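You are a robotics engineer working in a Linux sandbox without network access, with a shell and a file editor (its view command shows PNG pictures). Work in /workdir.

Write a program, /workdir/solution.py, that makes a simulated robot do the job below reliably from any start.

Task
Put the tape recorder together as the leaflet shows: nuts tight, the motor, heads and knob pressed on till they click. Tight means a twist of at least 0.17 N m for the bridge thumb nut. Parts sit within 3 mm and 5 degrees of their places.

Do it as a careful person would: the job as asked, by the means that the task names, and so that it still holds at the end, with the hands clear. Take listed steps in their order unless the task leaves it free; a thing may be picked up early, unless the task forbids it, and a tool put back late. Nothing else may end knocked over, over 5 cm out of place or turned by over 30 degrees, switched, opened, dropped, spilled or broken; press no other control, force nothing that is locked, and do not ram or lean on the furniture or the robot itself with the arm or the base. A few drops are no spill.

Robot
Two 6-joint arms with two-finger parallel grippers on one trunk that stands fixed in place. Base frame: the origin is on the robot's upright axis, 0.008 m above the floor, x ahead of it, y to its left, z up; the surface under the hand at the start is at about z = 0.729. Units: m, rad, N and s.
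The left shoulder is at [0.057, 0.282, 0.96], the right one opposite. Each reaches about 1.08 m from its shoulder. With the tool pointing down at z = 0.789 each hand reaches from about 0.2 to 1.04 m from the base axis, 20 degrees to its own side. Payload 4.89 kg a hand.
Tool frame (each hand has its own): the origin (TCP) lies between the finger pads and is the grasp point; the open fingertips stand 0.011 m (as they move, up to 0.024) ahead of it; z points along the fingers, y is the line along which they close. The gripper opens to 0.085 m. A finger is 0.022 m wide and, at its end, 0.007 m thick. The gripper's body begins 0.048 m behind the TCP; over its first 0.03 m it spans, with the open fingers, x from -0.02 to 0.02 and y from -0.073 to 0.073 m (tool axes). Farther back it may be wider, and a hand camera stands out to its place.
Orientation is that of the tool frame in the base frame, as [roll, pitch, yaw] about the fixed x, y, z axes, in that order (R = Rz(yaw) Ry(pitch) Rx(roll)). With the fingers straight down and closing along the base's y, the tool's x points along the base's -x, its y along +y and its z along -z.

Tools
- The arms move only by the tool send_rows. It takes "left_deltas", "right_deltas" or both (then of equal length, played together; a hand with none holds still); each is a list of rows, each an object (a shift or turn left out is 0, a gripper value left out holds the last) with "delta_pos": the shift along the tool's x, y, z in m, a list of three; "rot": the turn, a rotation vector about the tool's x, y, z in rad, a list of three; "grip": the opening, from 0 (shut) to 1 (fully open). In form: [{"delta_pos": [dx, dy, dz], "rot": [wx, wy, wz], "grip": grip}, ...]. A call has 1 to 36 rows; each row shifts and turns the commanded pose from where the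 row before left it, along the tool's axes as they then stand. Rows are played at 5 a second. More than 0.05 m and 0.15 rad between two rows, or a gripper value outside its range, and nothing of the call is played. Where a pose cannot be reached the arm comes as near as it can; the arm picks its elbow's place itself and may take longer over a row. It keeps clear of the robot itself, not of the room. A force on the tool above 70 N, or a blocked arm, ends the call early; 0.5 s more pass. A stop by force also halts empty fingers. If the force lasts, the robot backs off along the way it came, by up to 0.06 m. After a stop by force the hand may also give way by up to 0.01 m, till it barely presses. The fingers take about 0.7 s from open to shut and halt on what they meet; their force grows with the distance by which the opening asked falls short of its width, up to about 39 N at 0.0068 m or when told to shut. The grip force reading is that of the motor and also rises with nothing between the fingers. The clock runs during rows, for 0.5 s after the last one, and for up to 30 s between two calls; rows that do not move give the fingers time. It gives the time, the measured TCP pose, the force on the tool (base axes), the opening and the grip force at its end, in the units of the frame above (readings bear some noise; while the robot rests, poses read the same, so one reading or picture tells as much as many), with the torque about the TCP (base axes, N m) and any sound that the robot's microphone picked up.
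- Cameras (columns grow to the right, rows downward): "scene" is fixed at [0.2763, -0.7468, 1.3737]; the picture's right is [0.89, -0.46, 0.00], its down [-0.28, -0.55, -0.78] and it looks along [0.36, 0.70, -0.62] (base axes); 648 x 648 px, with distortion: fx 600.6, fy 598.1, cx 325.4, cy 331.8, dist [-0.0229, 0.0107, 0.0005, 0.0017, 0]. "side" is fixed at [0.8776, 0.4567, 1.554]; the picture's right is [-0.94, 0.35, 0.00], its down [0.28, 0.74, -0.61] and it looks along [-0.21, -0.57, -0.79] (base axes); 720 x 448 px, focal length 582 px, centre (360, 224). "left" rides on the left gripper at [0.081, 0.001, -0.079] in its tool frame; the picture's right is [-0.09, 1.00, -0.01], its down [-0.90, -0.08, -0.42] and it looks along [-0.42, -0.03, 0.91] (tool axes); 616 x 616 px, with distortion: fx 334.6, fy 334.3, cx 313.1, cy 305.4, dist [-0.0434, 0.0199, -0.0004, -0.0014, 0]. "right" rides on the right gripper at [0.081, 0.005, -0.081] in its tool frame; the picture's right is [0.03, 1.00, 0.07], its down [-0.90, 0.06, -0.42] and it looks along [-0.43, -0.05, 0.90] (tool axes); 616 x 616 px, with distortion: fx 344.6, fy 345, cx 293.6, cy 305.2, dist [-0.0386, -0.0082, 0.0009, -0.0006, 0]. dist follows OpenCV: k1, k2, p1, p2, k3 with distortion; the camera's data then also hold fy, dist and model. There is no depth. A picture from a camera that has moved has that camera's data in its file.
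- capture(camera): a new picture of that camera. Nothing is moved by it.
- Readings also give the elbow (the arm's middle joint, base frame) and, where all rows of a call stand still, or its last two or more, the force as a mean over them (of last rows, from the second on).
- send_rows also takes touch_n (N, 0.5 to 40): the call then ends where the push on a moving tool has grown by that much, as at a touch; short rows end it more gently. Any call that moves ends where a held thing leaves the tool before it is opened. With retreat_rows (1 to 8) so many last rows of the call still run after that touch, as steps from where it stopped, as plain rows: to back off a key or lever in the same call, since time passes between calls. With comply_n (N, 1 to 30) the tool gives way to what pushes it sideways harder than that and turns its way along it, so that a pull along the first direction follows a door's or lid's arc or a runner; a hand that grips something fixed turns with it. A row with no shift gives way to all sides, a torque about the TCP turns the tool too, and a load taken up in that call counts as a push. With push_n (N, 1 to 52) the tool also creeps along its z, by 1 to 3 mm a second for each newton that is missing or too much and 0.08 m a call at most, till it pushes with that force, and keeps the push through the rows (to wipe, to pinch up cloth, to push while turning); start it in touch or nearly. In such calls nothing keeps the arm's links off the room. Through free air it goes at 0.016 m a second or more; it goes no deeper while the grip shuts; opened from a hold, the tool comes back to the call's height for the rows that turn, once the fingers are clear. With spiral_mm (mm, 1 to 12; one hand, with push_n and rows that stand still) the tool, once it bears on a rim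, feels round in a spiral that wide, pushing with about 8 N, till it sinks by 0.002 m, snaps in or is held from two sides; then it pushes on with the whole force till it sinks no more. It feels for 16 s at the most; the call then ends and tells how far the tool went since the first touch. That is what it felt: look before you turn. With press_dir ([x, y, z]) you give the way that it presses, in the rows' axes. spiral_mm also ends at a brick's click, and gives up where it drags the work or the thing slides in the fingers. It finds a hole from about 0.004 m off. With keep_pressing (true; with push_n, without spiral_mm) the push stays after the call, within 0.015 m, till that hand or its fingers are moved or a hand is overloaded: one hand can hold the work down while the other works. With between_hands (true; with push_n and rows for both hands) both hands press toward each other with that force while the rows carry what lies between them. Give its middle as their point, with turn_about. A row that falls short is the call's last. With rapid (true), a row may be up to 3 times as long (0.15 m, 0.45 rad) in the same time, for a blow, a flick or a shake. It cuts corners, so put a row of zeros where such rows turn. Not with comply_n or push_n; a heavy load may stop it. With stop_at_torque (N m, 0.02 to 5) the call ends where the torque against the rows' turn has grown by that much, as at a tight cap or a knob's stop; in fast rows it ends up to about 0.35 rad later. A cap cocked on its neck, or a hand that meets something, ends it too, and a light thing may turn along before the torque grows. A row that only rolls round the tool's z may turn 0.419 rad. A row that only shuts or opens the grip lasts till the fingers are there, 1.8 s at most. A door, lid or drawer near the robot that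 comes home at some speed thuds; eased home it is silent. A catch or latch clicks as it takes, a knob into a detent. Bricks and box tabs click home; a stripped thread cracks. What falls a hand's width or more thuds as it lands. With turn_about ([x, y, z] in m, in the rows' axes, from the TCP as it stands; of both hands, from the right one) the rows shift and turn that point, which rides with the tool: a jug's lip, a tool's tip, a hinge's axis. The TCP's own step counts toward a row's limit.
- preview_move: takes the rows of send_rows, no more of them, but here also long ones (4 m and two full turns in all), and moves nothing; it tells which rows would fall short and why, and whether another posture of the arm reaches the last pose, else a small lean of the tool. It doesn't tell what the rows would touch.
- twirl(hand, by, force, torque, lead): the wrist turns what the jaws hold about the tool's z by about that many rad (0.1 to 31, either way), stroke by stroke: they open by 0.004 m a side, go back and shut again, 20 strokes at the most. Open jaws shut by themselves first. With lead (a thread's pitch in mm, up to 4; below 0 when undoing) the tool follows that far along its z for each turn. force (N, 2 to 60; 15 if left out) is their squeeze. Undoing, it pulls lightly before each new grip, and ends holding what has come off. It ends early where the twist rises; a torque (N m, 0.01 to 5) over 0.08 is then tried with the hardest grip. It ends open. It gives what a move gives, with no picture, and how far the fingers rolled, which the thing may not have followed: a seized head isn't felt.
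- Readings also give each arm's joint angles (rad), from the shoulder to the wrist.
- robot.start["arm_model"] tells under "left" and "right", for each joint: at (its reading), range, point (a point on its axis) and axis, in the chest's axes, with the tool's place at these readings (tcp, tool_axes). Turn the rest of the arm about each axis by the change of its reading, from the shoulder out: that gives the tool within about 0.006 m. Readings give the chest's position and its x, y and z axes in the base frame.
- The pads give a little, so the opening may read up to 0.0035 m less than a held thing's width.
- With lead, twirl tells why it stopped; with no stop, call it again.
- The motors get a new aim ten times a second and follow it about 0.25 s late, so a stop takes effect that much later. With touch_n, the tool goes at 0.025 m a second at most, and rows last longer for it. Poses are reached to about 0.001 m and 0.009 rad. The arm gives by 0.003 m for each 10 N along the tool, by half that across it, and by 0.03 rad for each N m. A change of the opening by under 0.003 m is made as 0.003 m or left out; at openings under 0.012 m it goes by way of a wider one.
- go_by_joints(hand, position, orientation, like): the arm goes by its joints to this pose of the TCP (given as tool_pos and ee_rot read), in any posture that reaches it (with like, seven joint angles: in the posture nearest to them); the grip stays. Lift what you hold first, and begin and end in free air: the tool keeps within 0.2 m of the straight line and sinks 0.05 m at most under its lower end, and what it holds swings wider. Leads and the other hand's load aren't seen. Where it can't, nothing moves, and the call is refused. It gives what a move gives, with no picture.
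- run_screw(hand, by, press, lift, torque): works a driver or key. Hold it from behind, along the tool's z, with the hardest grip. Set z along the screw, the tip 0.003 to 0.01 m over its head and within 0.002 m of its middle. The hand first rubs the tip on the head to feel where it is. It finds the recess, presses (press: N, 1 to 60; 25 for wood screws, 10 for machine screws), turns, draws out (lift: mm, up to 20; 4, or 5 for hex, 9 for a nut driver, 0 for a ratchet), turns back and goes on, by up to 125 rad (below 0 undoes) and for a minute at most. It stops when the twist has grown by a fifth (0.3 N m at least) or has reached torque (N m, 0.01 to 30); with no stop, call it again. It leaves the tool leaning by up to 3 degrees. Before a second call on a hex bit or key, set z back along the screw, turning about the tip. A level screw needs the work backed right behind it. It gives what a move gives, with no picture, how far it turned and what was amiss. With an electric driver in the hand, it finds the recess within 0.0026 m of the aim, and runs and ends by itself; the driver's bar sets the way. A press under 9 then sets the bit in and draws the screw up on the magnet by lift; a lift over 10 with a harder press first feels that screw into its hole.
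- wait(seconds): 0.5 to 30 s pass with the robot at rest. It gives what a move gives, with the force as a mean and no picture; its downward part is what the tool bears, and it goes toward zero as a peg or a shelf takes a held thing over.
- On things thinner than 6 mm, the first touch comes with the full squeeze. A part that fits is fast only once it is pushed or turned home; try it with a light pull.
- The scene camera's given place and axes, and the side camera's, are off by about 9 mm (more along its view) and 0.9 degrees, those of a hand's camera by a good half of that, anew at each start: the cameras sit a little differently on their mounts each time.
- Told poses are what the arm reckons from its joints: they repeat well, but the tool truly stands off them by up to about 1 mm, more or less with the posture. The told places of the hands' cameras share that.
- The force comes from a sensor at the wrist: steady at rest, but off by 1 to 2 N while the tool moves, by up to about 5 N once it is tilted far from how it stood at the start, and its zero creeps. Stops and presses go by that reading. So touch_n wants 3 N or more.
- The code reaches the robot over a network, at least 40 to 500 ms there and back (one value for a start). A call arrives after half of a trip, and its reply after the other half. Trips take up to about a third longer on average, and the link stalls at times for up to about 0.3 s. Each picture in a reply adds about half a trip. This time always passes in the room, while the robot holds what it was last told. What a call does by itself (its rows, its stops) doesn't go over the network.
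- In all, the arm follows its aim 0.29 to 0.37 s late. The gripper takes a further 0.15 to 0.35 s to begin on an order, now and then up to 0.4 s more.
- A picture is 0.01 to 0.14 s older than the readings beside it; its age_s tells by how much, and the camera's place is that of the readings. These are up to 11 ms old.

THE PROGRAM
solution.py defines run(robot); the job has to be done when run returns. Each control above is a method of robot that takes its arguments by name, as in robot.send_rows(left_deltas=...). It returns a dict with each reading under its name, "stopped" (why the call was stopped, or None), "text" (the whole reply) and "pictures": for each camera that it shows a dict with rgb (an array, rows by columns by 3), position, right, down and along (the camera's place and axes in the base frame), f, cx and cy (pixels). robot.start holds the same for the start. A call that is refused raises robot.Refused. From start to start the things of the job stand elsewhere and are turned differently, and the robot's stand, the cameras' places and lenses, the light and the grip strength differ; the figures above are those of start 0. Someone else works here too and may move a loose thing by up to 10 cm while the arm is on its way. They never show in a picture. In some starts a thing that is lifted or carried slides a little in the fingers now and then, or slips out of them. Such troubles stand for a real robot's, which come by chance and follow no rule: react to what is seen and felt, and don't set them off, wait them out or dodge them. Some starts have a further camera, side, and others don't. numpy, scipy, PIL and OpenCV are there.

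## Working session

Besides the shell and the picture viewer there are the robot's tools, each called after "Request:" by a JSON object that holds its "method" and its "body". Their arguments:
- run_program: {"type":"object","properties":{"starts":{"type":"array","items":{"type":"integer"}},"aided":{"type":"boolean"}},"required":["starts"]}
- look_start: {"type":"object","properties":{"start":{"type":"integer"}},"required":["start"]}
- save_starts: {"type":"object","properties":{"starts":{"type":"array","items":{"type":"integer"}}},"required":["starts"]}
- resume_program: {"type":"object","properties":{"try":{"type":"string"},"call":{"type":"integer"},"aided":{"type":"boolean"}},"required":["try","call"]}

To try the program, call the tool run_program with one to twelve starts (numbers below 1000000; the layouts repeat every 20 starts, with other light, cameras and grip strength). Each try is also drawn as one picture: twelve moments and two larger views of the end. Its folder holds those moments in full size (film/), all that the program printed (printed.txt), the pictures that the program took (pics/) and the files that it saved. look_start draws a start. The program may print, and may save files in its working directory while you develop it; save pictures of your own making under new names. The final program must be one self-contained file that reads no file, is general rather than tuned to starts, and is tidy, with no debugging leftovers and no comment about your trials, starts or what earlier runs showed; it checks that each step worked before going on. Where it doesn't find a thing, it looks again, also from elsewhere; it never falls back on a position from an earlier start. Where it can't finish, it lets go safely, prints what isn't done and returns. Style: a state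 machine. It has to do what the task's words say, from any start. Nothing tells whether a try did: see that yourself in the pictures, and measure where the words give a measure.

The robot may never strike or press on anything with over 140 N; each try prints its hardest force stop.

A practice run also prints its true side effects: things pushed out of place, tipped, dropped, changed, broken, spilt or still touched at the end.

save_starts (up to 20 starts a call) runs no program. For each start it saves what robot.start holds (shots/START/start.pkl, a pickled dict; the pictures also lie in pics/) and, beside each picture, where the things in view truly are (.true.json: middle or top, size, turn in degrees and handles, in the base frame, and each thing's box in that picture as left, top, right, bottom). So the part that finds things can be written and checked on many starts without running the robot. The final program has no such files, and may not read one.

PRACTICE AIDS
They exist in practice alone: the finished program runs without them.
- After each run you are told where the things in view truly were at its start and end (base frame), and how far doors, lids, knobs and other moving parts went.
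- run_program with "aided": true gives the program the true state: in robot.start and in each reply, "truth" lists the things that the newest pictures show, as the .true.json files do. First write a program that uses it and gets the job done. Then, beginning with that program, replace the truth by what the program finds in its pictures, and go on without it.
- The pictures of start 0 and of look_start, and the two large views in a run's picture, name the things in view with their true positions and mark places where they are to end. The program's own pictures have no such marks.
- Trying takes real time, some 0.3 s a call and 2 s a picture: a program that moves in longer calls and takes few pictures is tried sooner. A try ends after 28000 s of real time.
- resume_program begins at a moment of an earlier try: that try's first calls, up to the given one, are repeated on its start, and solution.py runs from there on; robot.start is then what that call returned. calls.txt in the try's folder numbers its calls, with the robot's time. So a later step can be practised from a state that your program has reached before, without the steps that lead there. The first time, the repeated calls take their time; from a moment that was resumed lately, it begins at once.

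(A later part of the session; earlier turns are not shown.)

```bash
cd /workdir && cat parts/30_vision.py parts/40_arm.py
```

```text
# ---------------------------------------------------------------------------------------------------------- pictures

EDGE_NOISE = 0.7  # pixels
FAINT = 0.018  # the slope of the log brightness, per cell, below which an edge is lost in the grain
DIRECTIONS = 12
COMPASS = np.array([(np.cos(angle), np.sin(angle), 0) for angle in full_circle(16) + np.pi / 16])
AROUND = np.array(list(itertools.product((-1, 0, 1), repeat=3)))
ANY = (-999, 999)
SOFTNESS = (7, 0.12, 0.2)
PAINTS = {  # ranges of hue, saturation and brightness, where the mat is a grey of brightness one
    'red': ((-16, 10), (0.33, 1), ANY), 'orange': ((12, 33), (0.55, 1), ANY), 'tan': ((14, 36), (0.25, 0.6), ANY),
    'brass': ((29, 56), (0.26, 1), ANY), 'yellow': ((34, 58), (0.45, 1), ANY), 'green': ((118, 158), (0.22, 1), ANY),
    'blue': ((204, 228), (0.38, 1), ANY), 'cream': (ANY, (0, 0.2), (0.6, 9)), 'steel': (ANY, (0, 0.13), (0.3, 9)),
    'white': (ANY, (0, 0.1), (0.7, 9)), 'dark': (ANY, (0, 0.2), (0, 1.1)), 'black': (ANY, ANY, (0, 0.5))}


class View:
    """A picture of a hand's camera, with the state of that hand."""

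    def __init__(self, picture, arm, finger_margin):
        self.arm, self.tool, self.gap = arm, arm.tool.copy(), arm.gap
        self.fingers, self.finger_margin, self.loads = Shape(finger_pieces(arm.gap)), finger_margin, []
        self.image = cv2.GaussianBlur(np.asarray(picture['rgb'], np.float32), (0, 0), 0.7)
        axes = np.column_stack([picture['right'], picture['down'], picture['along']])
        self.told = pose(picture['position'], Rotation.from_matrix(axes).as_matrix())
        self.focal = np.array([picture['f'], picture.get('fy', picture['f'])])
        self.centre = np.array([picture['cx'], picture['cy']])
        self.lens = np.asarray(picture.get('dist', np.zeros(5)), float)

    @property
    def frame(self):
        return self.told @ self.arm.camera_fix

    @property
    def eye(self):
        return self.frame[:3, 3]

    def project(self, points):
        points = apply(inverse(self.frame), points)
        depth = np.maximum(points[..., 2], 1e-3)
        x, y = np.clip(points[..., 0] / depth, -1.5, 1.5), np.clip(points[..., 1] / depth, -1.5, 1.5)
        k1, k2, p1, p2, k3 = self.lens
        square = np.minimum(x * x + y * y, 3)  # the lens model holds only as far as the picture's corners
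        radial = 1 + square * (k1 + square * (k2 + square * k3))
        return np.stack([x * radial + 2 * p1 * x * y + p2 * (square + 2 * x * x),
                         y * radial + 2 * p2 * x * y + p1 * (square + 2 * y * y)], axis=-1) * self.focal + self.centre

    def rays(self, pixels):
        plane = cv2.undistortPoints(((pixels - self.centre) / self.focal)[:, None], np.eye(3), self.lens)[:, 0]
        return unit(np.column_stack([plane, np.ones(len(plane))])) @ self.frame[:3, :3].T

    def shows(self, points):
        """Which points lie in the picture, clear of the fingers and of what they hold."""
        to_tool, pixels = inverse(self.tool), self.project(points)
        return ((pixels > 6) & (pixels < np.array(self.image.shape[1::-1]) - 7)).all(axis=1) \
            & ~self.fingers.hides(apply(to_tool, points), apply(to_tool, self.eye), self.finger_margin) \
            & in_sight(points, self.eye, self.loads)

    def sample(self, pixels):
        places = np.asarray(pixels, np.float32).reshape(len(pixels), -1, 2)
        colours = cv2.remap(self.image, places, None, cv2.INTER_CUBIC, borderMode=cv2.BORDER_REPLICATE)
        return colours.reshape(*pixels.shape[:-1], 3)

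    def snap(self, pixels, normals, reach):
        """How far along each normal the nearest clear edge lies, in pixels, and how much that is worth."""
        steps = np.arange(-reach - 1, reach + 1.01, 0.5)
        along = normals[:, ::-1] * (1, -1)
        places = pixels[:, None, None] + steps[:, None, None] * normals[:, None, None] \
            + np.array([[-1], [0], [1]]) * along[:, None, None]
        profile = self.sample(places).mean(axis=2)
        slope = np.linalg.norm(profile[:, 2:] - profile[:, :-2], axis=2)
        before, peak, after, steps = slope[:, :-2], slope[:, 1:-1], slope[:, 2:], steps[2:-2]
        merit = np.where((peak >= before) & (peak > after), np.sqrt(peak) * np.exp(-0.7 * (steps / reach) ** 2), 0)
        best = np.arange(len(pixels)), merit.argmax(axis=1)
        before, peak, after, found = before[best], peak[best], after[best], merit[best] > 0
        offsets = np.where(found, steps[best[1]] + (before - after) / 4 / np.minimum(before - 2 * peak + after, -1e-6), 0)
        return offsets, found * peak ** 2 / (peak ** 2 + 64) / (1 + (offsets / (0.3 * reach)) ** 2)

    def measure(self, points, ways, reach):
        """For points on edges: pixels gained across the edge per metre moved, pixels missing, and weights."""
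        pixels = self.project(points)
        slopes = np.stack([self.project(points + axis * 1e-5) - pixels for axis in np.eye(3)], axis=1) / 1e-5
        along = (slopes * ways[:, :, None]).sum(axis=1)
        normals = unit(along)[:, ::-1] * (1, -1)
        offsets, weights = self.snap(pixels, normals, reach) if len(points) else (np.zeros(0), np.zeros(0))
        return (slopes * normals[:, None]).sum(axis=2), offsets, weights / EDGE_NOISE ** 2


@dataclass(eq=False)
class Thing:
    """A part where it was seen."""
    kind: Kind
    shape: Shape
    frame: np.ndarray
    score: float = 0.0

    @property
    def middle(self):
        return apply(self.frame, self.shape.middle)

    @property
    def tilt(self):
        return angle_between(self.frame[:3, 2], UP)

    @property
    def corners(self):
        return apply(self.frame, self.shape.edge_points)

    def at(self, frame):
        return Thing(self.kind, self.shape, frame)

    def turned(self, axes):
        """The thing turned in its own frame, about its middle."""
        return self.at(self.frame @ pose(self.shape.middle, axes) @ pose(-self.shape.middle))

    def hides(self, points, eye, margin=-0.1 * MM):
        back = inverse(self.frame)
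        return self.shape.hides(apply(back, points), apply(back, eye), margin)

    def outline(self, eye):
        """The points and directions of the edges that the thing turns to the eye."""
        eye = apply(inverse(self.frame), eye)
        points, ways = self.shape.edges(eye)
        seen = ~self.shape.hides(points, eye)
        return apply(self.frame, points[seen]), ways[seen] @ self.frame[:3, :3].T


def in_sight(points, eye, blockers):
    seen = np.ones(len(points), bool)
    for blocker in blockers:
        seen &= ~blocker.hides(points, eye, 0.8 * MM)
    return seen


def edge_terms(thing, view, reach, blockers=()):
    points, ways = thing.outline(view.eye)
    seen = view.shows(points) & in_sight(points, view.eye, blockers)
    return (points[seen], *view.measure(points[seen], ways[seen], reach))


def motion_columns(points, slopes, frame):
    """What a small shift and turn in a frame does to the edges' offsets."""
    return np.hstack([slopes @ frame[:3, :3], np.cross(points - frame[:3, 3], slopes) @ frame[:3, :3]])


def motion(values):
    return pose(values[:3], turn(values[3:6]))


def solve(terms, values, spreads):
    """One step of weighted least squares, with the values drawn toward zero by their spreads."""
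    columns, offsets, weights = (np.concatenate(column) for column in zip(*terms))
    stiffness = 1 / np.asarray(spreads) ** 2
    return values + np.linalg.solve(columns.T @ (columns * weights[:, None]) + np.diag(stiffness),
                                    columns.T @ (offsets * weights) - stiffness * values)


def fit(thing, views, freedom, blockers=(), reaches=(4, 3, 2, 2), axes=np.eye(3)):
    """Moves the thing till its edges lie on those in the views. Its freedom is in mm and degrees, along the axes."""
    pivot, first, values = pose(thing.middle, axes), thing.frame, np.zeros(6)
    for reach in reaches if views else ():
        terms = []
        for view in views:
            points, slopes, offsets, weights = edge_terms(thing, view, reach, blockers)
            terms.append((motion_columns(points, slopes, pivot), offsets, weights))
        values = solve(terms, values, np.array(freedom) * np.repeat((MM, DEG), 3))
        thing.frame = pivot @ motion(values) @ inverse(pivot) @ first
    return thing


class Overhead:
    """A patch of a view, redrawn as from straight above, in which a thing's likeness can be slid about."""

    def __init__(self, view, middle, span, margin, cell, stride=1):
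        self.view, self.middle, self.cell, self.stride = view, np.array(middle, float), cell, stride
        self.span, self.margin = int(span / cell), int(margin / cell)
        steps = np.arange(-self.span - self.margin, self.span + self.margin + 1) * cell
        self.grid = self.middle + steps[:, None, None] * X + steps[:, None] * Y
        coarse = self.grid[::4, ::4]
        shown = view.shows(coarse.reshape(-1, 3)).reshape(coarse.shape[:2])
        self.shown = cv2.resize(shown.astype(np.float32), self.grid.shape[:2]) > 0.99
        self.colours = np.maximum(view.sample(view.project(self.grid)) / view.arm.mat_colour, 0.01).astype(np.float32)
        self.paints = {}

    def paint(self, name):
        """How well each cell's hue, saturation and brightness suit a paint."""
        if name not in self.paints:
            hue, saturation, brightness = cv2.split(cv2.cvtColor(self.colours, cv2.COLOR_RGB2HSV))
            match = 1.0
            for value, (low, high), soft in zip(((hue + 60) % 360 - 60, saturation, brightness), PAINTS[name], SOFTNESS):
                match = match * np.clip(1 + np.minimum(value - low, high - value) / soft, 0, 1)
            self.paints[name] = np.where(self.shown, match, np.float32(0.4))
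        return self.paints[name]

    def has(self, name):
        """Whether something with edges shows a paint."""
        return cv2.blur(self.paint(name) * (1 - self.plain) * self.shown, (7, 7)).max() > 0.15

    def contrast(self):
        """The products of the colour slopes along x and y, without those of soft shadows."""
        levels = np.log(self.colours + 0.15)
        levels = cv2.GaussianBlur(levels, (0, 0), 0.6) - cv2.GaussianBlur(levels, (0, 0), 4)
        along_x, along_y = np.gradient(levels, axis=(0, 1))
        return [(a * b).sum(axis=2) for a, b in ((along_x, along_x), (along_x, along_y), (along_y, along_y))]

    def plain(self):
        xx, _, yy = self.contrast
        return np.where(self.shown, 1 / (1 + ((xx + yy) / (3 * FAINT) ** 2) ** 2), np.float32(0.7))

    def edges(self):
        """For each direction, how clearly an edge runs that way through each cell."""
        xx, xy, yy = self.contrast
        whole = (xx + yy + FAINT ** 2 + 0.3 * cv2.GaussianBlur(xx + yy, (0, 0), 2.5)) / 1.1
        maps = []
        for angle in np.arange(DIRECTIONS) * np.pi / DIRECTIONS:
            cosine, sine = float(np.cos(angle)), float(np.sin(angle))
            across = (xx * sine ** 2 - 2 * xy * sine * cosine + yy * cosine ** 2) / whole
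            clear = np.where(self.shown, np.minimum(across, 1) ** 3, np.float32(0.25))
            maps.append(cv2.dilate(clear, np.ones((2 * self.stride - 1,) * 2)))
        return maps

    def cells(self, points):
        """Where the points appear, in cells from the middle."""
        eye = self.view.eye
        rays = points - eye
        return (eye + rays * (self.middle[2] - eye[2]) / rays[:, 2:] - self.middle)[:, :2] / self.cell

    def slide(self, maps, points):
        """The mean of the maps at the points, for every level shift within the span."""
        size, stride = 2 * self.span + 1, self.stride
        corners = np.clip(np.rint(self.cells(points)).astype(int) + self.margin, 0, 2 * self.margin)
        total = np.zeros((size, size), np.float32)[::stride, ::stride].copy()
        for values, (row, column) in zip(maps, corners.tolist()):
            total += values[row:row + size:stride, column:column + size:stride]
        return total / max(len(points), 1)

    def tracing(self, points, ways):
        """How clearly edges run through the points, for every shift; those across the main direction must show too."""
        angles = heading((self.cells(points + ways * 1e-4) - self.cells(points)).T)
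        directions = np.rint(angles / np.pi * DIRECTIONS).astype(int) % DIRECTIONS
        main = np.cos(2 * angles - np.angle(np.exp(2j * angles).sum())) > 0
        along, across = (self.slide([self.edges[each] for each in directions[group]], points[group])
                         for group in (main, ~main))
        return 2 * along * across / (along + across + 1e-6)

    def likeness(self, thing, blockers=()):
        """How much the patch looks like the thing, by its edges, paints and plain surroundings, for every shift."""
        eye = self.view.eye
        points, ways = thing.outline(eye)
        seen = in_sight(points, eye, blockers)
        scores = self.tracing(points[seen], ways[seen])
        spots = apply(thing.frame, thing.shape.spots)
        seen = ~thing.hides(spots, eye) & in_sight(spots, eye, blockers)
        for name in PAINTS.keys() & set(thing.shape.paints[seen]):
            scores *= 0.15 + 0.85 * self.slide(itertools.repeat(self.paint(name)),
                                               spots[seen & (thing.shape.paints == name)])
        around = points[(self.cells(points) @ COMPASS[:, :2].T).argmax(axis=0)] + COMPASS * 6 * self.cell
        return scores * (0.3 + 0.7 * self.slide(itertools.repeat(self.plain), around))

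    def peak(self, scores):
        """The best score and the shift that gives it."""
        index = np.unravel_index(scores.argmax(), scores.shape)
        return float(scores[index]), np.append((np.array(index) * self.stride - self.span) * self.cell, 0)


# -------------------------------------------------------------------------------------------------------------- arms

ROW_STEP, ROW_TURN, ROWS_PER_CALL = 0.045, 0.14, 36
FULL_GAP = 0.085
SQUEEZE = 0.009  # how far the opening asked falls short of a width for the full grip
STILL = {'delta_pos': [0, 0, 0]}


class Slipped(Exception):
    """The held part has left the fingers."""


class Blocked(Exception):
    """The hand did not get where it was sent."""


def grip_row(gap):
    return {'grip': float(np.clip(gap / FULL_GAP, 0, 1))}


def roll_rows(angle, count):
    return [{'rot': [0, 0, float(angle / count)]}] * count


class Arm:
    """One arm with its gripper and camera. Each move starts from the measured pose, which takes out earlier errors."""

    def __init__(self, robot, side):
        self.robot, self.side = robot, side
        self.sign = 1 if side == 'left' else -1
        self.parking = pose((0.4, self.sign * 0.45, 1.035), tool_axes(0))
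        self.camera_fix = np.eye(4)
        self.mat_colour = np.full(3, 145.0)
        self.held_gap, self.clicked = None, False
        self.read(robot.start)
        model = robot.start['arm_model'][side]
        points = np.array(model['point']) + robot.start['chest position']
        across = np.array(model['axis'][1])
        self.base = points[0]
        self.upper_arm, self.forearm = (np.linalg.norm(np.cross(points[b] - points[a], across))
                                        for a, b in ((1, 3), (3, 4)))
        self.side_step = (points[6] - points[0]) @ across
        self.wrist_step = abs((points[6] - points[5]) @ model['axis'][5])
        self.hand_length = abs((np.array(model['tcp']) - model['point'][5]) @ model['axis'][6])

    def read(self, reply):
        def reading(name):
            return reply[f'{self.side}_{name}']
        self.tool = pose(reading('tool_pos'), Rotation.from_euler('xyz', reading('ee_rot')).as_matrix())
        self.force, self.gap, self.stopped = np.array(reading('ft_force')), reading('finger_gap'), reply['stopped'] or ''
        self.clicked |= any(sound in str(reply.get('heard')) for sound in ('snap', 'click'))
        if self.held_gap and ('left the tool' in self.stopped or self.gap < self.held_gap - 0.005):
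            self.held_gap = None
            raise Slipped

    def posture(self, tool):
        """The arm's heading and the places of its wrist joints for a tool pose."""
        outer = tool[:3, 3] - self.hand_length * tool[:3, 2]
        way = heading(outer - self.base) - np.arcsin(self.side_step / max(apart(outer, self.base), 0.2))
        across = np.array([-np.sin(way), np.cos(way), 0])
        middle = outer + self.wrist_step * unit(np.cross(across, tool[:3, 2]))
        return way, outer, middle, middle - self.side_step * across

    def roll(self, tool):
        """The hand's turn against the arm's heading, which the last joint has to make."""
        return wrapped(tool_yaw(tool) - self.posture(tool)[0])

    def slack(self, tool):
        """How much farther the arm could stretch."""
        return self.upper_arm + self.forearm - np.linalg.norm(self.posture(tool)[3] - self.base)

    def within_reach(self, tool, slack):
        """The tool pose drawn toward the shoulder till the arm has that much slack."""
        while self.slack(tool) < slack and apart(tool[:3, 3], self.base) > 0.5:
            tool = shifted(tool, unit((self.base - tool[:3, 3]) * (1, 1, 0)) * max(slack - self.slack(tool), MM))
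        return tool

    def strain(self, tool):
        """Zero for an easy pose, one at the end of the arm's reach or of its wrist's turn."""
        slack = self.slack(tool)
        return max(0.0, (0.046 - slack) / 0.04, (slack - 0.557) / 0.08, (abs(self.roll(tool)) - 120 * DEG) / (40 * DEG))

    def effort(self, tool):
        """What a pose costs the arm; it likes its own side, and keeps away from where the other hand waits."""
        strain = max(self.strain(tool), 2.0 - apart(self.posture(tool)[1], self.parking[:3, 3] * (1, -1, 1)) / 0.17)
        across = max(0.0, -self.sign * tool[1, 3])
        return np.inf if strain >= 1 else 2 * strain ** 2 + 0.05 * abs(self.roll(tool)) + across

    def route(self, start, goal, step=ROW_STEP):
        """Poses, a row apart, on the straight way; the hand turns the way round that its last joint allows."""
        spin = self.roll(goal) + self.posture(goal)[0] - self.roll(start) - self.posture(start)[0]
        tilt = turn_vector((turn(UP * spin) @ start[:3, :3]).T @ goal[:3, :3])
        shift = goal[:3, 3] - start[:3, 3]
        count = int(np.ceil(max(np.linalg.norm(shift) / step, np.hypot(spin, np.linalg.norm(tilt)) / ROW_TURN, 1)))
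        return [pose(start[:3, 3] + shift * part, turn(UP * spin * part) @ start[:3, :3] @ turn(tilt * part))
                for part in np.linspace(0, 1, count + 1)]

    def send(self, rows, **options):
        self.read(self.robot.send_rows(**{f'{self.side}_deltas': rows}, **options))

    def move(self, *goals, step=ROW_STEP, gap=None, **options):
        """Goes through the goals on straight lines and tells whether it got there without a stop."""
        poses = [self.tool]
        for goal in goals:
            poses += self.route(poses[-1], goal, step)[1:]
        steps = [inverse(before) @ after for before, after in zip(poses, poses[1:])]
        rows = [{'delta_pos': each[:3, 3].tolist(), 'rot': turn_vector(each[:3, :3]).tolist()} for each in steps]
        if gap is not None:
            rows[0].update(grip_row(gap))
        for first in range(0, len(rows), ROWS_PER_CALL):
            self.send(rows[first:first + ROWS_PER_CALL], **options)
            if self.stopped:
                return False
        return True

    def lift(self, height, step=0.01, **options):
        return self.move(shifted(self.tool, UP * height), step=step, **options)

    def sink(self, level, force, step=0.003):
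        """Goes straight down to a level, or till it touches; gives how far above the level it stands."""
        self.lift(level - self.tool[2, 3], step, touch_n=force)
        return self.tool[2, 3] - level

    def settle(self, goal):
        """Goes to the goal and takes out what is missing; the arm follows only whole millimetres."""
        self.move(goal)
        for _ in range(2):
            missing = goal[:3, 3] - self.tool[:3, 3]
            if np.abs(missing[:2]).max() > 0.6 * MM:
                self.move(shifted(self.tool, np.round(missing, 3)))

    def grip(self, gap):
        self.send([grip_row(gap)])

    def let_go(self, play):
        self.held_gap = None
        self.grip(self.gap + play)

    def look(self, finger_margin=4 * MM):
        self.read(self.robot.wait(seconds=0.5))
        return View(self.robot.capture(camera=self.side)['pictures'][self.side], self, finger_margin)
```

```bash
cd /workdir && cat parts/45_finding.py
```

```text
# ---------------------------------------------------------------------------------------------------- finding things

def nearest_views(views, points, count, blockers=()):
    """The views that show most of the points, from nearest and not from low down."""
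    middle, worth = points.mean(axis=0), {}
    for view in views:
        if len(views) == 1 or angle_between(view.eye - middle, UP) < 66 * DEG:
            share = (view.shows(points) & in_sight(points + UP * 0.003, view.eye, blockers)).mean()
            if share > 0.3:
                worth[view] = share ** 2 / np.linalg.norm(view.eye - middle)
    return sorted(worth, key=worth.get, reverse=True)[:count]


def grade(thing, views, blockers=()):
    """Scores the thing where it is, by the better of the nearest views that show it."""
    scores = []
    for view in nearest_views(views, thing.corners[::3], 4, blockers):
        cell = np.clip(np.linalg.norm(view.eye - thing.middle) / 330, 0.6 * MM, 1.2 * MM)
        patch = Overhead(view, thing.middle, 1.2 * MM, thing.shape.extent + 0.015, cell)
        scores.append(patch.likeness(thing, blockers).max())
    thing.score = float(sum(sorted(scores)[-3:]) / np.clip(len(scores), 2 if len(views) > 3 else 1, 3))
    return thing


def edge_matches(thing, views, blockers):
    """From zero to one, how well the views bear out each point of the thing's edges that they should show."""
    return np.concatenate([[], *[edge_terms(thing, view, 3, blockers)[3] for view in views]]) * EDGE_NOISE ** 2


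def shading(thing, view):
    """How much darker than their surroundings a view shows the marks and sockets that the thing turns to it."""
    shape, total = thing.shape, 0.0
    for piece, middle, half in zip(shape.pieces, shape.middles, shape.halves):
        if piece.paint == SHADE:
            ring = np.unique([way for way in AROUND * (half > 0) if way.any()], axis=0)
            points = apply(thing.frame, middle + ring * np.array([0.65 * half, half + 1.2 * MM])[:, None])
            facing = abs(unit(view.eye - thing.middle) @ thing.frame[:3, half.argmin()])
            if facing > 0.2 and not thing.hides(points[0], view.eye).any():
                inner, outer = np.log(view.sample(view.project(points)).max(axis=2) + 10)
                total += facing * (np.median(outer) - inner.mean() - 0.02)
    return total


def evidence(thing, views, blockers=()):
    """Counts for the thing each of its edges and marks that the views show, and against it each that they lack."""
    return (edge_matches(thing, views, blockers) - 0.25).sum() + 100 * sum(shading(thing, view) for view in views)


def support(things, views, blockers=()):
    """The share of the things' edges that the views bear out; few edges in sight count for less."""
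    matches = np.concatenate([edge_matches(thing, views, {*things, *blockers} - {thing}) for thing in things])
    return matches.sum() / (len(matches) + 10)


def rim_sightings(view, middle, span, scales):
    """Where the case's red rim may lie in a view: poses with their scales, either way round."""
    patch = Overhead(view, middle + UP * WASHER * MM, span, 0.165, 1.3 * MM, 3)
    red = cv2.dilate(patch.paint('red'), np.ones((7, 7), np.uint8))
    steps = np.linspace(-0.9, 0.9, 10)
    square = np.array([(a, b, 0) for step in steps for side in (-1, 1) for a, b in ((step, side), (side, step))])
    found = []
    for scale, yaw in itertools.product(scales, np.arange(0, 180, 3) * DEG):
        frame = pose(patch.middle, turn(UP * yaw))
        rim, inside = (patch.slide([red] * len(square), apply(frame, square * size * scale * MM))
                       for size in ((114.5, 79, 0), (102, 66, 0)))
        score, shift = patch.peak(cv2.GaussianBlur(rim - inside, (0, 0), 0.7))
        found.append((score, shift, yaw, scale))
    score, shift, yaw, scale = max(found, key=lambda entry: entry[0])
    return [(pose(middle + shift, turn(UP * (yaw + flip))), scale) for flip in (0, np.pi) if score > 0.25]


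def find_case(views, middle, span, scales):
    """The likeliest case in any of the views, with its scale."""
    found = [(Thing(CASE, None, None), 1.0)]
    for view in views:
        for frame, scale in rim_sightings(view, middle, span, scales):
            case = lock_on(Thing(CASE, Shape(CASE.pieces, scale), frame), view, 0.008, 0.012)
            found.append((grade(case, [view]), scale))
    return max(found, key=lambda entry: entry[0].score)


def pad_terms(view, reach):
    """The edges of the open finger pads that stand out against the table."""
    tip = tip_reach(view.gap) - 0.4 * MM
    edges = [((-10.6 * MM, 0, tip + z * MM), UP) for z in np.linspace(-33, -6, 10)]
    edges += [((x * MM, 0, tip), X) for x in np.linspace(-6, 6, 8)]
    points = np.array([point + Y * side * view.gap / 2 for side in (-1, 1) for point, _ in edges])
    ways = np.array([way for _, way in edges] * 2)
    points = apply(view.tool, points)
    return (points, *view.measure(points, ways @ view.tool[:3, :3].T, reach))


def lock_on(case, view, span, depth):
    """The case as this view alone shows it, within a level span and a depth of where it is thought to be."""
    patch = Overhead(view, case.frame[:3, 3] + UP * WASHER * MM, span, 0.17, 1.3 * MM)
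    lifts = np.outer(np.arange(-depth, depth + 1e-6, 0.003), unit(view.eye - case.middle))
    _, shift, lift = max([(*patch.peak(patch.likeness(case.at(shifted(case.frame, lift)))), lift) for lift in lifts],
                         key=lambda entry: entry[0])
    return fit(case.at(shifted(case.frame, shift + lift)), [view], (4, 4, 4, 1, 1, 2), reaches=(3, 3, 2, 2, 2))


def calibrate(arm, views, case, scale):
    """Finds how a hand's camera sits on its bracket, from the case and the finger pads; gives the case and its scale.

    The unknowns are the case's pose and scale, the camera's seat, and a small error of the arm in each view.
    """
    spreads = [0.03] * 3 + [0.002, 0.002, 0.1, 0.05] + [0.005] * 3 + [0.01] * 3 + ([3e-4] * 3 + [7e-4] * 3) * len(views)
    values, first_frame, first_told = np.zeros(len(spreads)), case.frame, [view.told for view in views]
    for pad_reach in (0, 0, 10, 7, 5, 3, 2, 2):
        terms = []
        for index, view in enumerate(views):
            seen = case if pad_reach else lock_on(case, view, 0.025, 0.006 if values.any() else 0.03)
            points, slopes, offsets, weights = edge_terms(seen, view, 2)
            thought = apply(case.frame @ inverse(seen.frame), points)
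            columns = np.zeros((len(points), len(values)))
            columns[:, :6] = motion_columns(thought, slopes, case.frame)
            columns[:, 6] = (slopes * (thought - case.frame[:3, 3])).sum(axis=1)
            columns[:, 7:13] = columns[:, 13 + 6 * index:19 + 6 * index] = -motion_columns(thought, slopes, view.frame)
            terms.append((columns, offsets + (slopes * (points - thought)).sum(axis=1), weights))
            if pad_reach:
                points, slopes, offsets, weights = pad_terms(view, pad_reach)
                columns = np.zeros((len(points), len(values)))
                columns[:, 7:13] = -motion_columns(points, slopes, view.frame)
                terms.append((columns, offsets, weights / len(views)))
        values = solve(terms, values, spreads)
        case = Thing(CASE, Shape(CASE.pieces, scale * (1 + values[6])), first_frame @ motion(values))
        arm.camera_fix = motion(values[7:])
        for index, view in enumerate(views):
            told = first_told[index] @ motion(values[13 + 6 * index:])
            view.tool, view.told = told @ inverse(view.told) @ view.tool, told
    return case, scale * (1 + values[6])


def learn_mat_colour(arm, views, level):
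    places = np.array([(x, y, level) for x in np.arange(0.45, 0.85, 0.01) for y in np.arange(-0.3, 0.3, 0.01)])
    arm.mat_colour = np.median(np.vstack([view.sample(view.project(places))[view.shows(places)]
                                          for view in views if view.arm is arm]), axis=0)


def resting_pose(shape, axes, place):
    """The pose of a shape so turned that lies with its middle over a place."""
    middle = axes @ shape.middle
    return pose(place - np.array([middle[0], middle[1], (shape.edge_points @ axes[2]).min()]), axes)


def sightings(patch, kind, shape, rests, level):
    """The likeliest few poses of a kind in a patch, on a top at that level."""
    if not patch.has(kind.key_paint):
        return []
    found = []
    for rest in rests:
        yaws = full_circle(91 if kind is BRIDGE else 1 if kind.is_round and rest % 180 == 0 else 24)
        frames = [resting_pose(shape, turn(UP * yaw) @ turn(X * rest * DEG), (*patch.middle[:2], level)) for yaw in yaws]
        stack = np.array([patch.likeness(Thing(kind, shape, frame)) for frame in frames])
        scores = stack.max(axis=0)
        for _ in range(2):
            score, shift = patch.peak(scores)
            row, column = np.unravel_index(scores.argmax(), scores.shape)
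            if score > 0.08:
                found.append(Thing(kind, shape, shifted(frames[stack[:, row, column].argmax()], shift), score))
            cv2.circle(scores, (int(column), int(row)), int(0.015 / patch.cell), 0, -1)
    return found


def thin_out(things, count):
    """The best of the things, each well away from the better ones or lying another way."""
    kept = []
    for thing in sorted(things, key=lambda thing: -thing.score):
        if all(apart(thing.middle, other.middle) > 0.01 or angle_between(thing.frame[:3, 2], other.frame[:3, 2]) > 0.5
               for other in kept):
            kept.append(thing)
            if len(kept) == count:
                break
    return kept


class Space:
    """Places where a part's middle may be, with patches of some views in which it is looked for at all of them."""

    def __init__(self, places, views, shape, cell, stride=1):
        self.places, self.middle = places, (places.min(axis=0) + places.max(axis=0)) / 2
        span = np.ptp(places[:, :2], axis=0).max() / 2 + np.ptp(places[:, 2]) * 0.7
        self.patches = [Overhead(view, self.middle, span, 1.5 * shape.extent + 0.01, cell, stride) for view in views]
        self.cells = [np.rint((patch.cells(places) + patch.span) / stride).clip(0, 2 * patch.span // stride).astype(int)
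                      for patch in self.patches]

    def best(self, thing, blockers=()):
        """The thing, turned as it is, at the place where the views together show it best."""
        thing = thing.at(shifted(thing.frame, self.middle - thing.middle))
        scores = np.mean([patch.likeness(thing, blockers)[tuple(cells.T)]
                          for patch, cells in zip(self.patches, self.cells)], axis=0)
        return replace(thing, frame=shifted(thing.frame, self.places[scores.argmax()] - self.middle), score=scores.max())


def lattice(middle, halves, step):
    """Points, a step apart, that fill a box."""
    ranges = [np.arange(-round(half / step), round(half / step) + 1) * step for half in halves]
    return middle + np.stack(np.meshgrid(*ranges), axis=-1).reshape(-1, 3)


def any_turns(kind):
    """Turns that cover the ways in which a part can lie or lean."""
    if kind is BRIDGE:
        tilts = (0 * X, 25 * X, -25 * X, 20 * Y, -20 * Y)
        return [turn(UP * yaw) @ turn(tilt * DEG) for yaw in full_circle(91) for tilt in tilts]
    return [turn(UP * yaw) @ turn(X * tilt) @ turn(UP * roll) for tilt in np.arange(0, max(kind.rests) + 1, 22.5) * DEG
            for yaw in full_circle(max(1, round(20 * np.sin(tilt)))) for roll in full_circle(1 if kind.is_round else 6) / 2]


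def propped(thing, views, blockers):
    """The thing lifted and tilted as the views together show it best, for it may lie on something or lean on it."""
    stride = 1 + (thing.shape.extent > 0.03)
    space = Space(lattice(thing.middle, [0.007 * stride] * 3, stride * MM), views, thing.shape, MM, stride)
    reach = np.abs(thing.shape.edge_points - thing.shape.middle).max(axis=0)
    steps = np.diag(np.minimum(0.003 / np.sqrt(reach @ reach - reach ** 2), 8 * DEG))[:2 if thing.kind.is_round else 3]
    best, last = space.best(thing, blockers), None
    while best is not last:
        last = best
        best = max(last, *[space.best(last.turned(turn(step * times)), blockers) for step in steps for times in (1, -1, 2, -2)],
                   key=lambda each: each.score)
    return best


def refine(thing, views, blockers, tilting):
    """Fits and grades a sighting, and settles which way round it lies. It may tilt by about that many degrees."""
    near = nearest_views(views, thing.corners[::3], 5, blockers)
    twins = [thing.turned(turn(np.array(angles) * DEG)) for angles in thing.kind.twins]
    if thing.kind is BRIDGE and near:
        twins = [fit(propped(twin, near[:3], blockers), near, (5, 5, 5, 10, 10, 5), blockers, (7, 6, 5, 4, 3, 2, 2))
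                 for twin in twins]
    else:
        twins = [fit(twin, near, (3, 3, 1, tilting, tilting, 8), blockers) for twin in twins]
    return grade(max(twins, key=lambda twin: evidence(twin, near, blockers)), views, blockers)


def locate(thing, views, blockers):
    """The thing as close views show it near its supposed place, whichever way it lies."""
    likely = [thing]
    if views and thing.kind is not BRIDGE:
        space = Space(lattice(thing.middle, (0.012, 0.012, 0.006), MM), views, thing.shape, 0.8 * MM)
        likely += thin_out([space.best(thing.at(pose(axes=axes)), blockers) for axes in any_turns(thing.kind)], 3)
        likely += [propped(each, views, blockers) for each in likely]
    likely = [refine(each, views, blockers, 4) for each in likely]
    least = 0.75 * max(each.score for each in likely)
    return max((each for each in likely if each.score >= least), key=lambda each: evidence(each, views, blockers))


def in_fingers(part, view):
    """How well the view shows a held part, and the part as it sits between the fingers, where it may have slid."""
    axes, view.loads, view.finger_margin = view.tool[:3, :3], [], 0.7 * MM

    def fitted(slide, freedom, doubt):
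        seen = fit(part.at(shifted(part.frame, axes @ slide * MM)), [view], (*freedom, 0.2, 0.3, 0.3), axes=axes)
        return support([seen], [view]) - doubt, seen

    return max(fitted(0 * UP, (0.6, 0.2, 0.2), 0), *[fitted(UP * slide, (0.3, 0.2, 3), 0.04) for slide in range(-10, 11, 2)],
               *[fitted(X * slide, (3, 0.2, 0.3), 0.12) for slide in range(-8, 9, 2)], key=lambda entry: entry[0])


def standing_points(views, level):
    """Points high above the table, such as the leaflet's print, from features that two views share."""
    finder, matcher = cv2.SIFT_create(700), cv2.BFMatcher()
    features = []
    for view in views:
        keys, codes = finder.detectAndCompute(view.image.mean(axis=2).astype(np.uint8), None)
        if len(keys) > 1:
            features.append((view, view.rays(np.array([key.pt for key in keys])), codes))
    points = [np.empty((0, 3))]
    for (first, rays, codes), (second, other_rays, other_codes) in itertools.combinations(features, 2):
        base = second.eye - first.eye
        if first.arm is not second.arm or not 0.06 < np.linalg.norm(base) < 0.3:
            continue
        pairs = np.array([(best.queryIdx, best.trainIdx) for best, rival in matcher.knnMatch(codes, other_codes, 2)
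                          if best.distance < 0.75 * rival.distance], int).reshape(-1, 2)
        ours, theirs = rays[pairs[:, 0]], other_rays[pairs[:, 1]]
        normals = np.cross(ours, theirs)
        sines = np.maximum(np.linalg.norm(normals, axis=1), 1e-6)
        ranges = (np.cross(base, theirs) * normals).sum(axis=1) / sines ** 2
        meet = (np.abs(normals @ base) / sines < 2 * MM) & (sines > 0.12) & (ranges > 0.13) & (ranges < 0.8)
        points.append(first.eye + ours[meet] * ranges[meet, None])
    points = np.vstack(points)
    points = np.unique(np.round(points[(points[:, 2] > level + 0.045) & (points[:, 2] < level + 0.35)] / 0.008), axis=0)
    return 0.008 * points[cKDTree(points).query_ball_point(points, 4, return_length=True) >= 4]


def leans_back(normals):
    """Whether planes slant away from the robot, as something set up to be read does."""
    return (np.abs(np.abs(normals[..., 2]) - 0.5) < 0.2) & (normals[..., 0] * normals[..., 2] < -0.2)


def leaning_boards(points, level):
    """For each leaning board, such as the leaflet: points that fill it from the foot up, and points it may still reach."""
    chance, step = np.random.default_rng(0), 0.012
    while len(points) >= 18:
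        trios = points[chance.integers(len(points), size=(600, 3))]
        normals = unit(np.cross(trios[:, 1] - trios[:, 0], trios[:, 2] - trios[:, 0]))
        on_planes = np.abs(((points - trios[:, :1]) * normals[:, None]).sum(axis=2)) < 0.007
        on_planes &= leans_back(normals)[:, None]
        face = points[on_planes[on_planes.sum(axis=1).argmax()]]
        if len(face) < 18:
            break
        middle = face.mean(axis=0)
        normal = np.linalg.svd(face - middle)[2][2]
        along = unit(np.cross(UP, normal))
        slope = np.cross(normal, along)
        lanes = np.unique(np.rint((face - middle) @ along / step)[:, None] + np.arange(-4, 5))
        sure = np.isin(lanes - 3, lanes) & np.isin(lanes + 3, lanes)
        feet = middle - slope * (middle[2] - level) / slope[2] + np.outer(lanes * step, along)
        rows = np.array([feet + slope * (1, 1, part) * rise for rise in np.arange(0, 0.33, step) for part in (1, 0.6, 0.3)])
        if leans_back(normal):
            yield rows[:, sure].reshape(-1, 3), rows[:, ~sure].reshape(-1, 3)
        points = points[np.abs((points - middle) @ normal) > 0.02]
```

```bash
cd /workdir && cat parts/50_bench.py
```

```text
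# --------------------------------------------------------------------------------------------------------- the bench

WORK_MIDDLE = np.array([0.72, 0.0, 0.735])  # where the first look is aimed
MAP_CELL, MAP_SPAN = 0.005, 0.7
LEAST_SCORE, SURE_SCORE = 0.18, 0.36


def distance_from(cells):
    return cv2.distanceTransform((~cells).astype(np.uint8), cv2.DIST_L2, 5) * MAP_CELL


def doubted(thing):
    return replace(thing, score=0.6 * thing.score)


class Bench:
    """What is known of the work place: the case, the loose and the fitted parts, the mat and what else stands about."""

    def __init__(self):
        self.level, self.scale = WORK_MIDDLE[2], 1.0
        self.assembly, self.loose, self.leads, self.decoys = [], [], [], []
        self.shunned = []  # tool poses at which something went wrong
        self.boards = self.fringes = np.empty((0, 3))
        steps = np.arange(-round(MAP_SPAN / MAP_CELL), round(MAP_SPAN / MAP_CELL) + 1) * MAP_CELL
        self.map_points = WORK_MIDDLE * (1, 1, 0) + steps[:, None, None] * X + steps[:, None] * Y
        self.bare = np.zeros(self.map_points.shape[:2], bool)
        self.mat = self.bare.copy()

    @property
    def case(self):
        return self.assembly[0]

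    @property
    def things(self):
        return self.assembly + self.loose

    @property
    def open_mat(self):
        """The cells where parts are to be expected: on the mat, and not under the leaflet with its pictures of them."""
        leaflet = np.zeros_like(self.mat)
        leaflet[self.cell(np.vstack([self.boards, self.fringes]))] = True
        return (distance_from(self.mat) < 0.025) & (distance_from(leaflet) > 0.012)

    def shape(self, kind):
        return Shape(kind.pieces, self.scale)

    def loose_of(self, kind):
        return [thing for thing in self.loose if thing.kind is kind]

    def holder(self, step):
        return next(thing for thing in self.assembly if thing.kind is step.holder)

    def seat(self, step):
        return self.holder(step).frame @ pose(np.array([*step.place, step.level]) * self.scale * MM)

    def track_case(self, views, blockers=()):
        """Follows the case, which may have shifted, with all that is on it; tells whether the views show it."""
        case = self.case

        def fitted(guess):
            seen = fit(case.at(guess), views, (3, 3, 0.3, 0.1, 0.1, 2), [*self.assembly[1:], *blockers])
            things = [thing.at(seen.frame @ inverse(case.frame) @ thing.frame) for thing in self.assembly]
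            return support(things, views, blockers), things

        def follow(frame):
            frame = pose((*frame[:2, 3], self.level), turn(UP * heading(frame[:3, 0])))
            guesses = [frame @ pose((x, y, 0)) for x, y in itertools.product((0, -0.0025, 0.0025), repeat=2)]
            share, things = max(map(fitted, guesses), key=lambda entry: entry[0])
            found = share > 0.3 and frame[:3, 0] @ case.frame[:3, 0] > 0
            for thing, seen in zip(self.assembly, things if found else ()):
                thing.frame = seen.frame
            return found

        if follow(case.frame):
            return True
        moved = find_case(views, case.frame[:3, 3], 0.13, [self.scale])[0]
        return moved.score > 0.1 and follow(moved.frame)

    def cell(self, place):
        return tuple(np.clip(np.rint((place - self.map_points[0, 0]).T[:2] / MAP_CELL).astype(int), 0, len(self.bare) - 1))

    def around(self, place, radius):
        return np.linalg.norm((self.map_points - place)[..., :2], axis=2) < radius

    def footprints(self, things, margin=0.0):
        covered = np.zeros(self.bare.shape, np.uint8)
        for thing in things:
            cells = (thing.corners - self.map_points[0, 0])[:, 1::-1] / MAP_CELL
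            cv2.fillConvexPoly(covered, cv2.convexHull(np.rint(cells).astype(np.int32)), 1)
        return distance_from(covered > 0) <= margin

    def bare_in(self, views):
        """The cells of the map where some view shows the bare table."""
        points, bare = self.map_points + UP * self.level, np.zeros_like(self.bare)
        for view in views:
            colours = cv2.GaussianBlur(view.image / view.arm.mat_colour.astype(np.float32), (0, 0), 1.5)
            _, saturation, brightness = cv2.split(cv2.cvtColor(colours, cv2.COLOR_RGB2HSV))
            slope = np.hypot(*np.gradient(np.log(brightness + 0.15)))
            plain = (saturation < 0.09) & (brightness > 0.45) & (brightness < 1.45) & (slope < FAINT)
            _, labels, sizes, _ = cv2.connectedComponentsWithStats(cv2.erode(plain.astype(np.uint8), np.ones((3, 3))))
            wide = ((sizes[:, cv2.CC_STAT_AREA] > 5000)[labels] & (labels > 0)).astype(np.uint8)
            steep = unit(view.eye - points)[..., 2] > 0.5
            bare |= steep & (cv2.remap(wide, view.project(points).astype(np.float32), None, cv2.INTER_NEAREST) > 0)
        return bare

    def chart(self, views):
        """Maps the bare stretches of the table, the mat that the case stands on, and the leaflet."""
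        self.bare = self.bare_in(views) | self.footprints([self.case], 0.02)
        open_ground = cv2.morphologyEx(self.bare.astype(np.uint8), cv2.MORPH_OPEN, np.ones((7, 7)))
        labels = cv2.connectedComponents(open_ground, connectivity=4)[1]
        outline = cv2.minAreaRect(cv2.findNonZero((labels == labels[self.cell(self.case.middle)]).astype(np.uint8)))
        self.mat = cv2.fillConvexPoly(0 * open_ground, np.rint(cv2.boxPoints(outline)).astype(np.int32), 1) > 0
        self.boards, self.fringes = (points[~self.mat[self.cell(points)]] for points in (self.boards, self.fringes))
        for board, fringe in leaning_boards(standing_points(views, self.level), self.level):
            if self.bare[self.cell(board[:len(board) // 3])].mean() < 0.7:
                self.boards, self.fringes = np.vstack([self.boards, board]), np.vstack([self.fringes, fringe])

    def search(self, kinds, views, region, every_rest):
        """Candidates for the kinds that lie on the table, in a region of the map."""
        shapes, seen = {kind: self.shape(kind) for kind in kinds}, {kind: [] for kind in kinds}
        region = region & ~self.footprints([thing for thing in self.things if thing.kind is not BRIDGE])
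        for stride, group in ((1, [kind for kind in shapes if kind is not BRIDGE]), (2, set(shapes) & {BRIDGE})):
            size = 0.11 * stride
            for tile in np.unique(np.rint(self.map_points[region] / size), axis=0) if group else ():
                place = tile * size + UP * (self.level + 0.01)
                for view in nearest_views(views, place + COMPASS * size / 2.5, 3 * stride):
                    patch = Overhead(view, place, size / 2 + 0.005, 0.05 * stride, (0.8 + 0.2 * stride) * MM, stride)
                    for kind in group:
                        rests = kind.rests if every_rest else kind.rests[:1]
                        seen[kind] += sightings(patch, kind, shapes[kind], rests, self.level)
        found, depths = [], distance_from(self.bare_in(views)) * self.open_mat

        def weighed(thing):
            """A sighting counts for less unless the views agree that it covers a spot of its size on the open mat."""
            suits = thing.kind is BRIDGE or 0.2 < depths[self.cell(thing.middle)] / thing.shape.extent < 1.8
            return thing if suits else doubted(thing)

        for kind, things in seen.items():
            things = thin_out([weighed(thing) for thing in things if region[self.cell(thing.middle)]], 50)
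            things = [thing for thing in things if self.is_new(thing)]
            things = things[:2] if kind is BRIDGE else [weighed(grade(thing, views, self.assembly)) for thing in things[:20]]
            found += [weighed(refine(thing, views, self.assembly, 1)) for thing in thin_out(things, 4) if thing.score > 0.1]
        return sorted(found, key=lambda thing: -thing.score)

    def rummage(self, kind, views, region, start):
        """Candidates for a kind, turned any way and borne by anything, tile by tile from a place outward."""
        shape = self.shape(kind)
        stride, size = (2, 0.15) if shape.extent > 0.03 else (1, 0.09)
        start = np.array([*start[:2], self.level])
        tiles = np.unique(np.rint((self.map_points[region] - start) / size) * (size, size, 0), axis=0)
        for tile, height in itertools.product(sorted(tiles, key=np.linalg.norm), (0.022, 0.06)):
            places = lattice(start + tile + UP * height, (size / 2, size / 2, 0.019), (0.5 + stride) * MM)
            places = places[region[self.cell(places)]]
            gaps = self.gaps(places, shape.extent)
            places = places[(gaps > 0.0035) & (gaps < shape.extent)]
            near = nearest_views(views, places[::len(places) // 50], 4) if len(places) > 50 else []
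            space = near and Space(places, near, shape, (0.8 + 0.2 * stride) * MM, stride)
            if space and any(patch.has(kind.key_paint) for patch in space.patches):
                found = thin_out([space.best(Thing(kind, shape, pose(axes=axes))) for axes in any_turns(kind)], 8)
                found = [propped(thing, near, ()) for thing in found] if stride > 1 else found
                for thing in thin_out([grade(thing, views, self.things) for thing in found], 2):
                    if thing.score > 0.08:
                        near = nearest_views(views, thing.corners[::3], 4, self.things)
                        thing = refine(propped(thing, near, self.things), views, self.things, 4)
                        yield thing if self.open_mat[self.cell(thing.middle)] else doubted(thing)

    def gaps(self, points, reach):
        """How far each point is from the table or a known thing, where that is less than the reach."""
        gaps = points[:, 2] - self.level
        for thing in self.things:
            near = np.linalg.norm(points - thing.middle, axis=1) < thing.shape.extent + reach
            gaps[near] = np.minimum(gaps[near], thing.shape.distances(apply(inverse(thing.frame), points[near])).min(axis=1))
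        return gaps

    def take_stock(self, wanted, views, region):
        """Adds the wanted kinds, one of each entry, to the loose parts: first what is plain to see, then the rest."""
        wanted = list(wanted)
        for every_rest, least in ((False, SURE_SCORE), (True, LEAST_SCORE)):
            self.leads = self.search(wanted, views, region, every_rest)
            for thing in self.leads:
                if thing.score > least and thing.kind in wanted and self.is_new(thing):
                    wanted.remove(thing.kind)
                    self.loose.append(thing)
        self.bare |= self.footprints([thing for thing in self.loose if thing.kind is not BRIDGE], 0.011)

    def seek(self, kind, views, region, start):
        """Looks harder for one part, which may lie any way and on anything, and notes the leads."""
        lying, others = self.search([kind], views, region, True), []
        if all(thing.score < SURE_SCORE for thing in lying):
            for thing in filter(self.is_new, self.rummage(kind, views, region, start)):
                others.append(thing)
                if thing.score > SURE_SCORE:
                    break
        self.leads = thin_out(lying + thin_out(others, 2), 4) + self.leads

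    def follow_lead(self, kind):
        """Counts the next lead to a kind among the loose parts, as a doubtful one, till a close look tells more."""
        for lead in self.leads:
            if lead.kind is kind and lead.score > 0.8 * LEAST_SCORE and self.is_new(lead):
                self.leads.remove(lead)
                self.loose.append(replace(lead, score=LEAST_SCORE))
                break

    def is_new(self, thing):
        """Whether no known thing fills the place that this one needs, and no close look has ruled it out."""
        for other in self.things:
            small, large = sorted((thing, other), key=lambda each: each.shape.extent)
            depths = large.shape.distances(apply(inverse(large.frame) @ small.frame, small.shape.spots)).min(axis=1)
            if (depths < -0.8 * MM).mean() > 0.2 or np.linalg.norm(thing.middle - other.middle) < 0.009:
                return False
        return not any(decoy.kind is thing.kind and apart(decoy.middle, thing.middle) < 0.005 for decoy in self.decoys)

    def roomy_spots(self, part):
        """Places on the bare mat, well apart, where the part can be set down."""
        others = self.footprints([thing for thing in self.things if thing is not part])
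        room = np.minimum(distance_from(others | ~self.bare | ~self.mat), 0.055)
        merit = np.where(room > part.shape.extent + 0.008, room, -1.0) if part.kind is not BRIDGE else room
        merit = merit - 0.04 * np.linalg.norm(self.map_points - (0.6, 0, 0), axis=2)
        spots = []
        while len(spots) < 8 and merit.max() > -0.5:
            spots.append(self.map_points[np.unravel_index(merit.argmax(), merit.shape)] + UP * self.level)
            merit[self.around(spots[-1], 0.07)] = -1
        return spots
```

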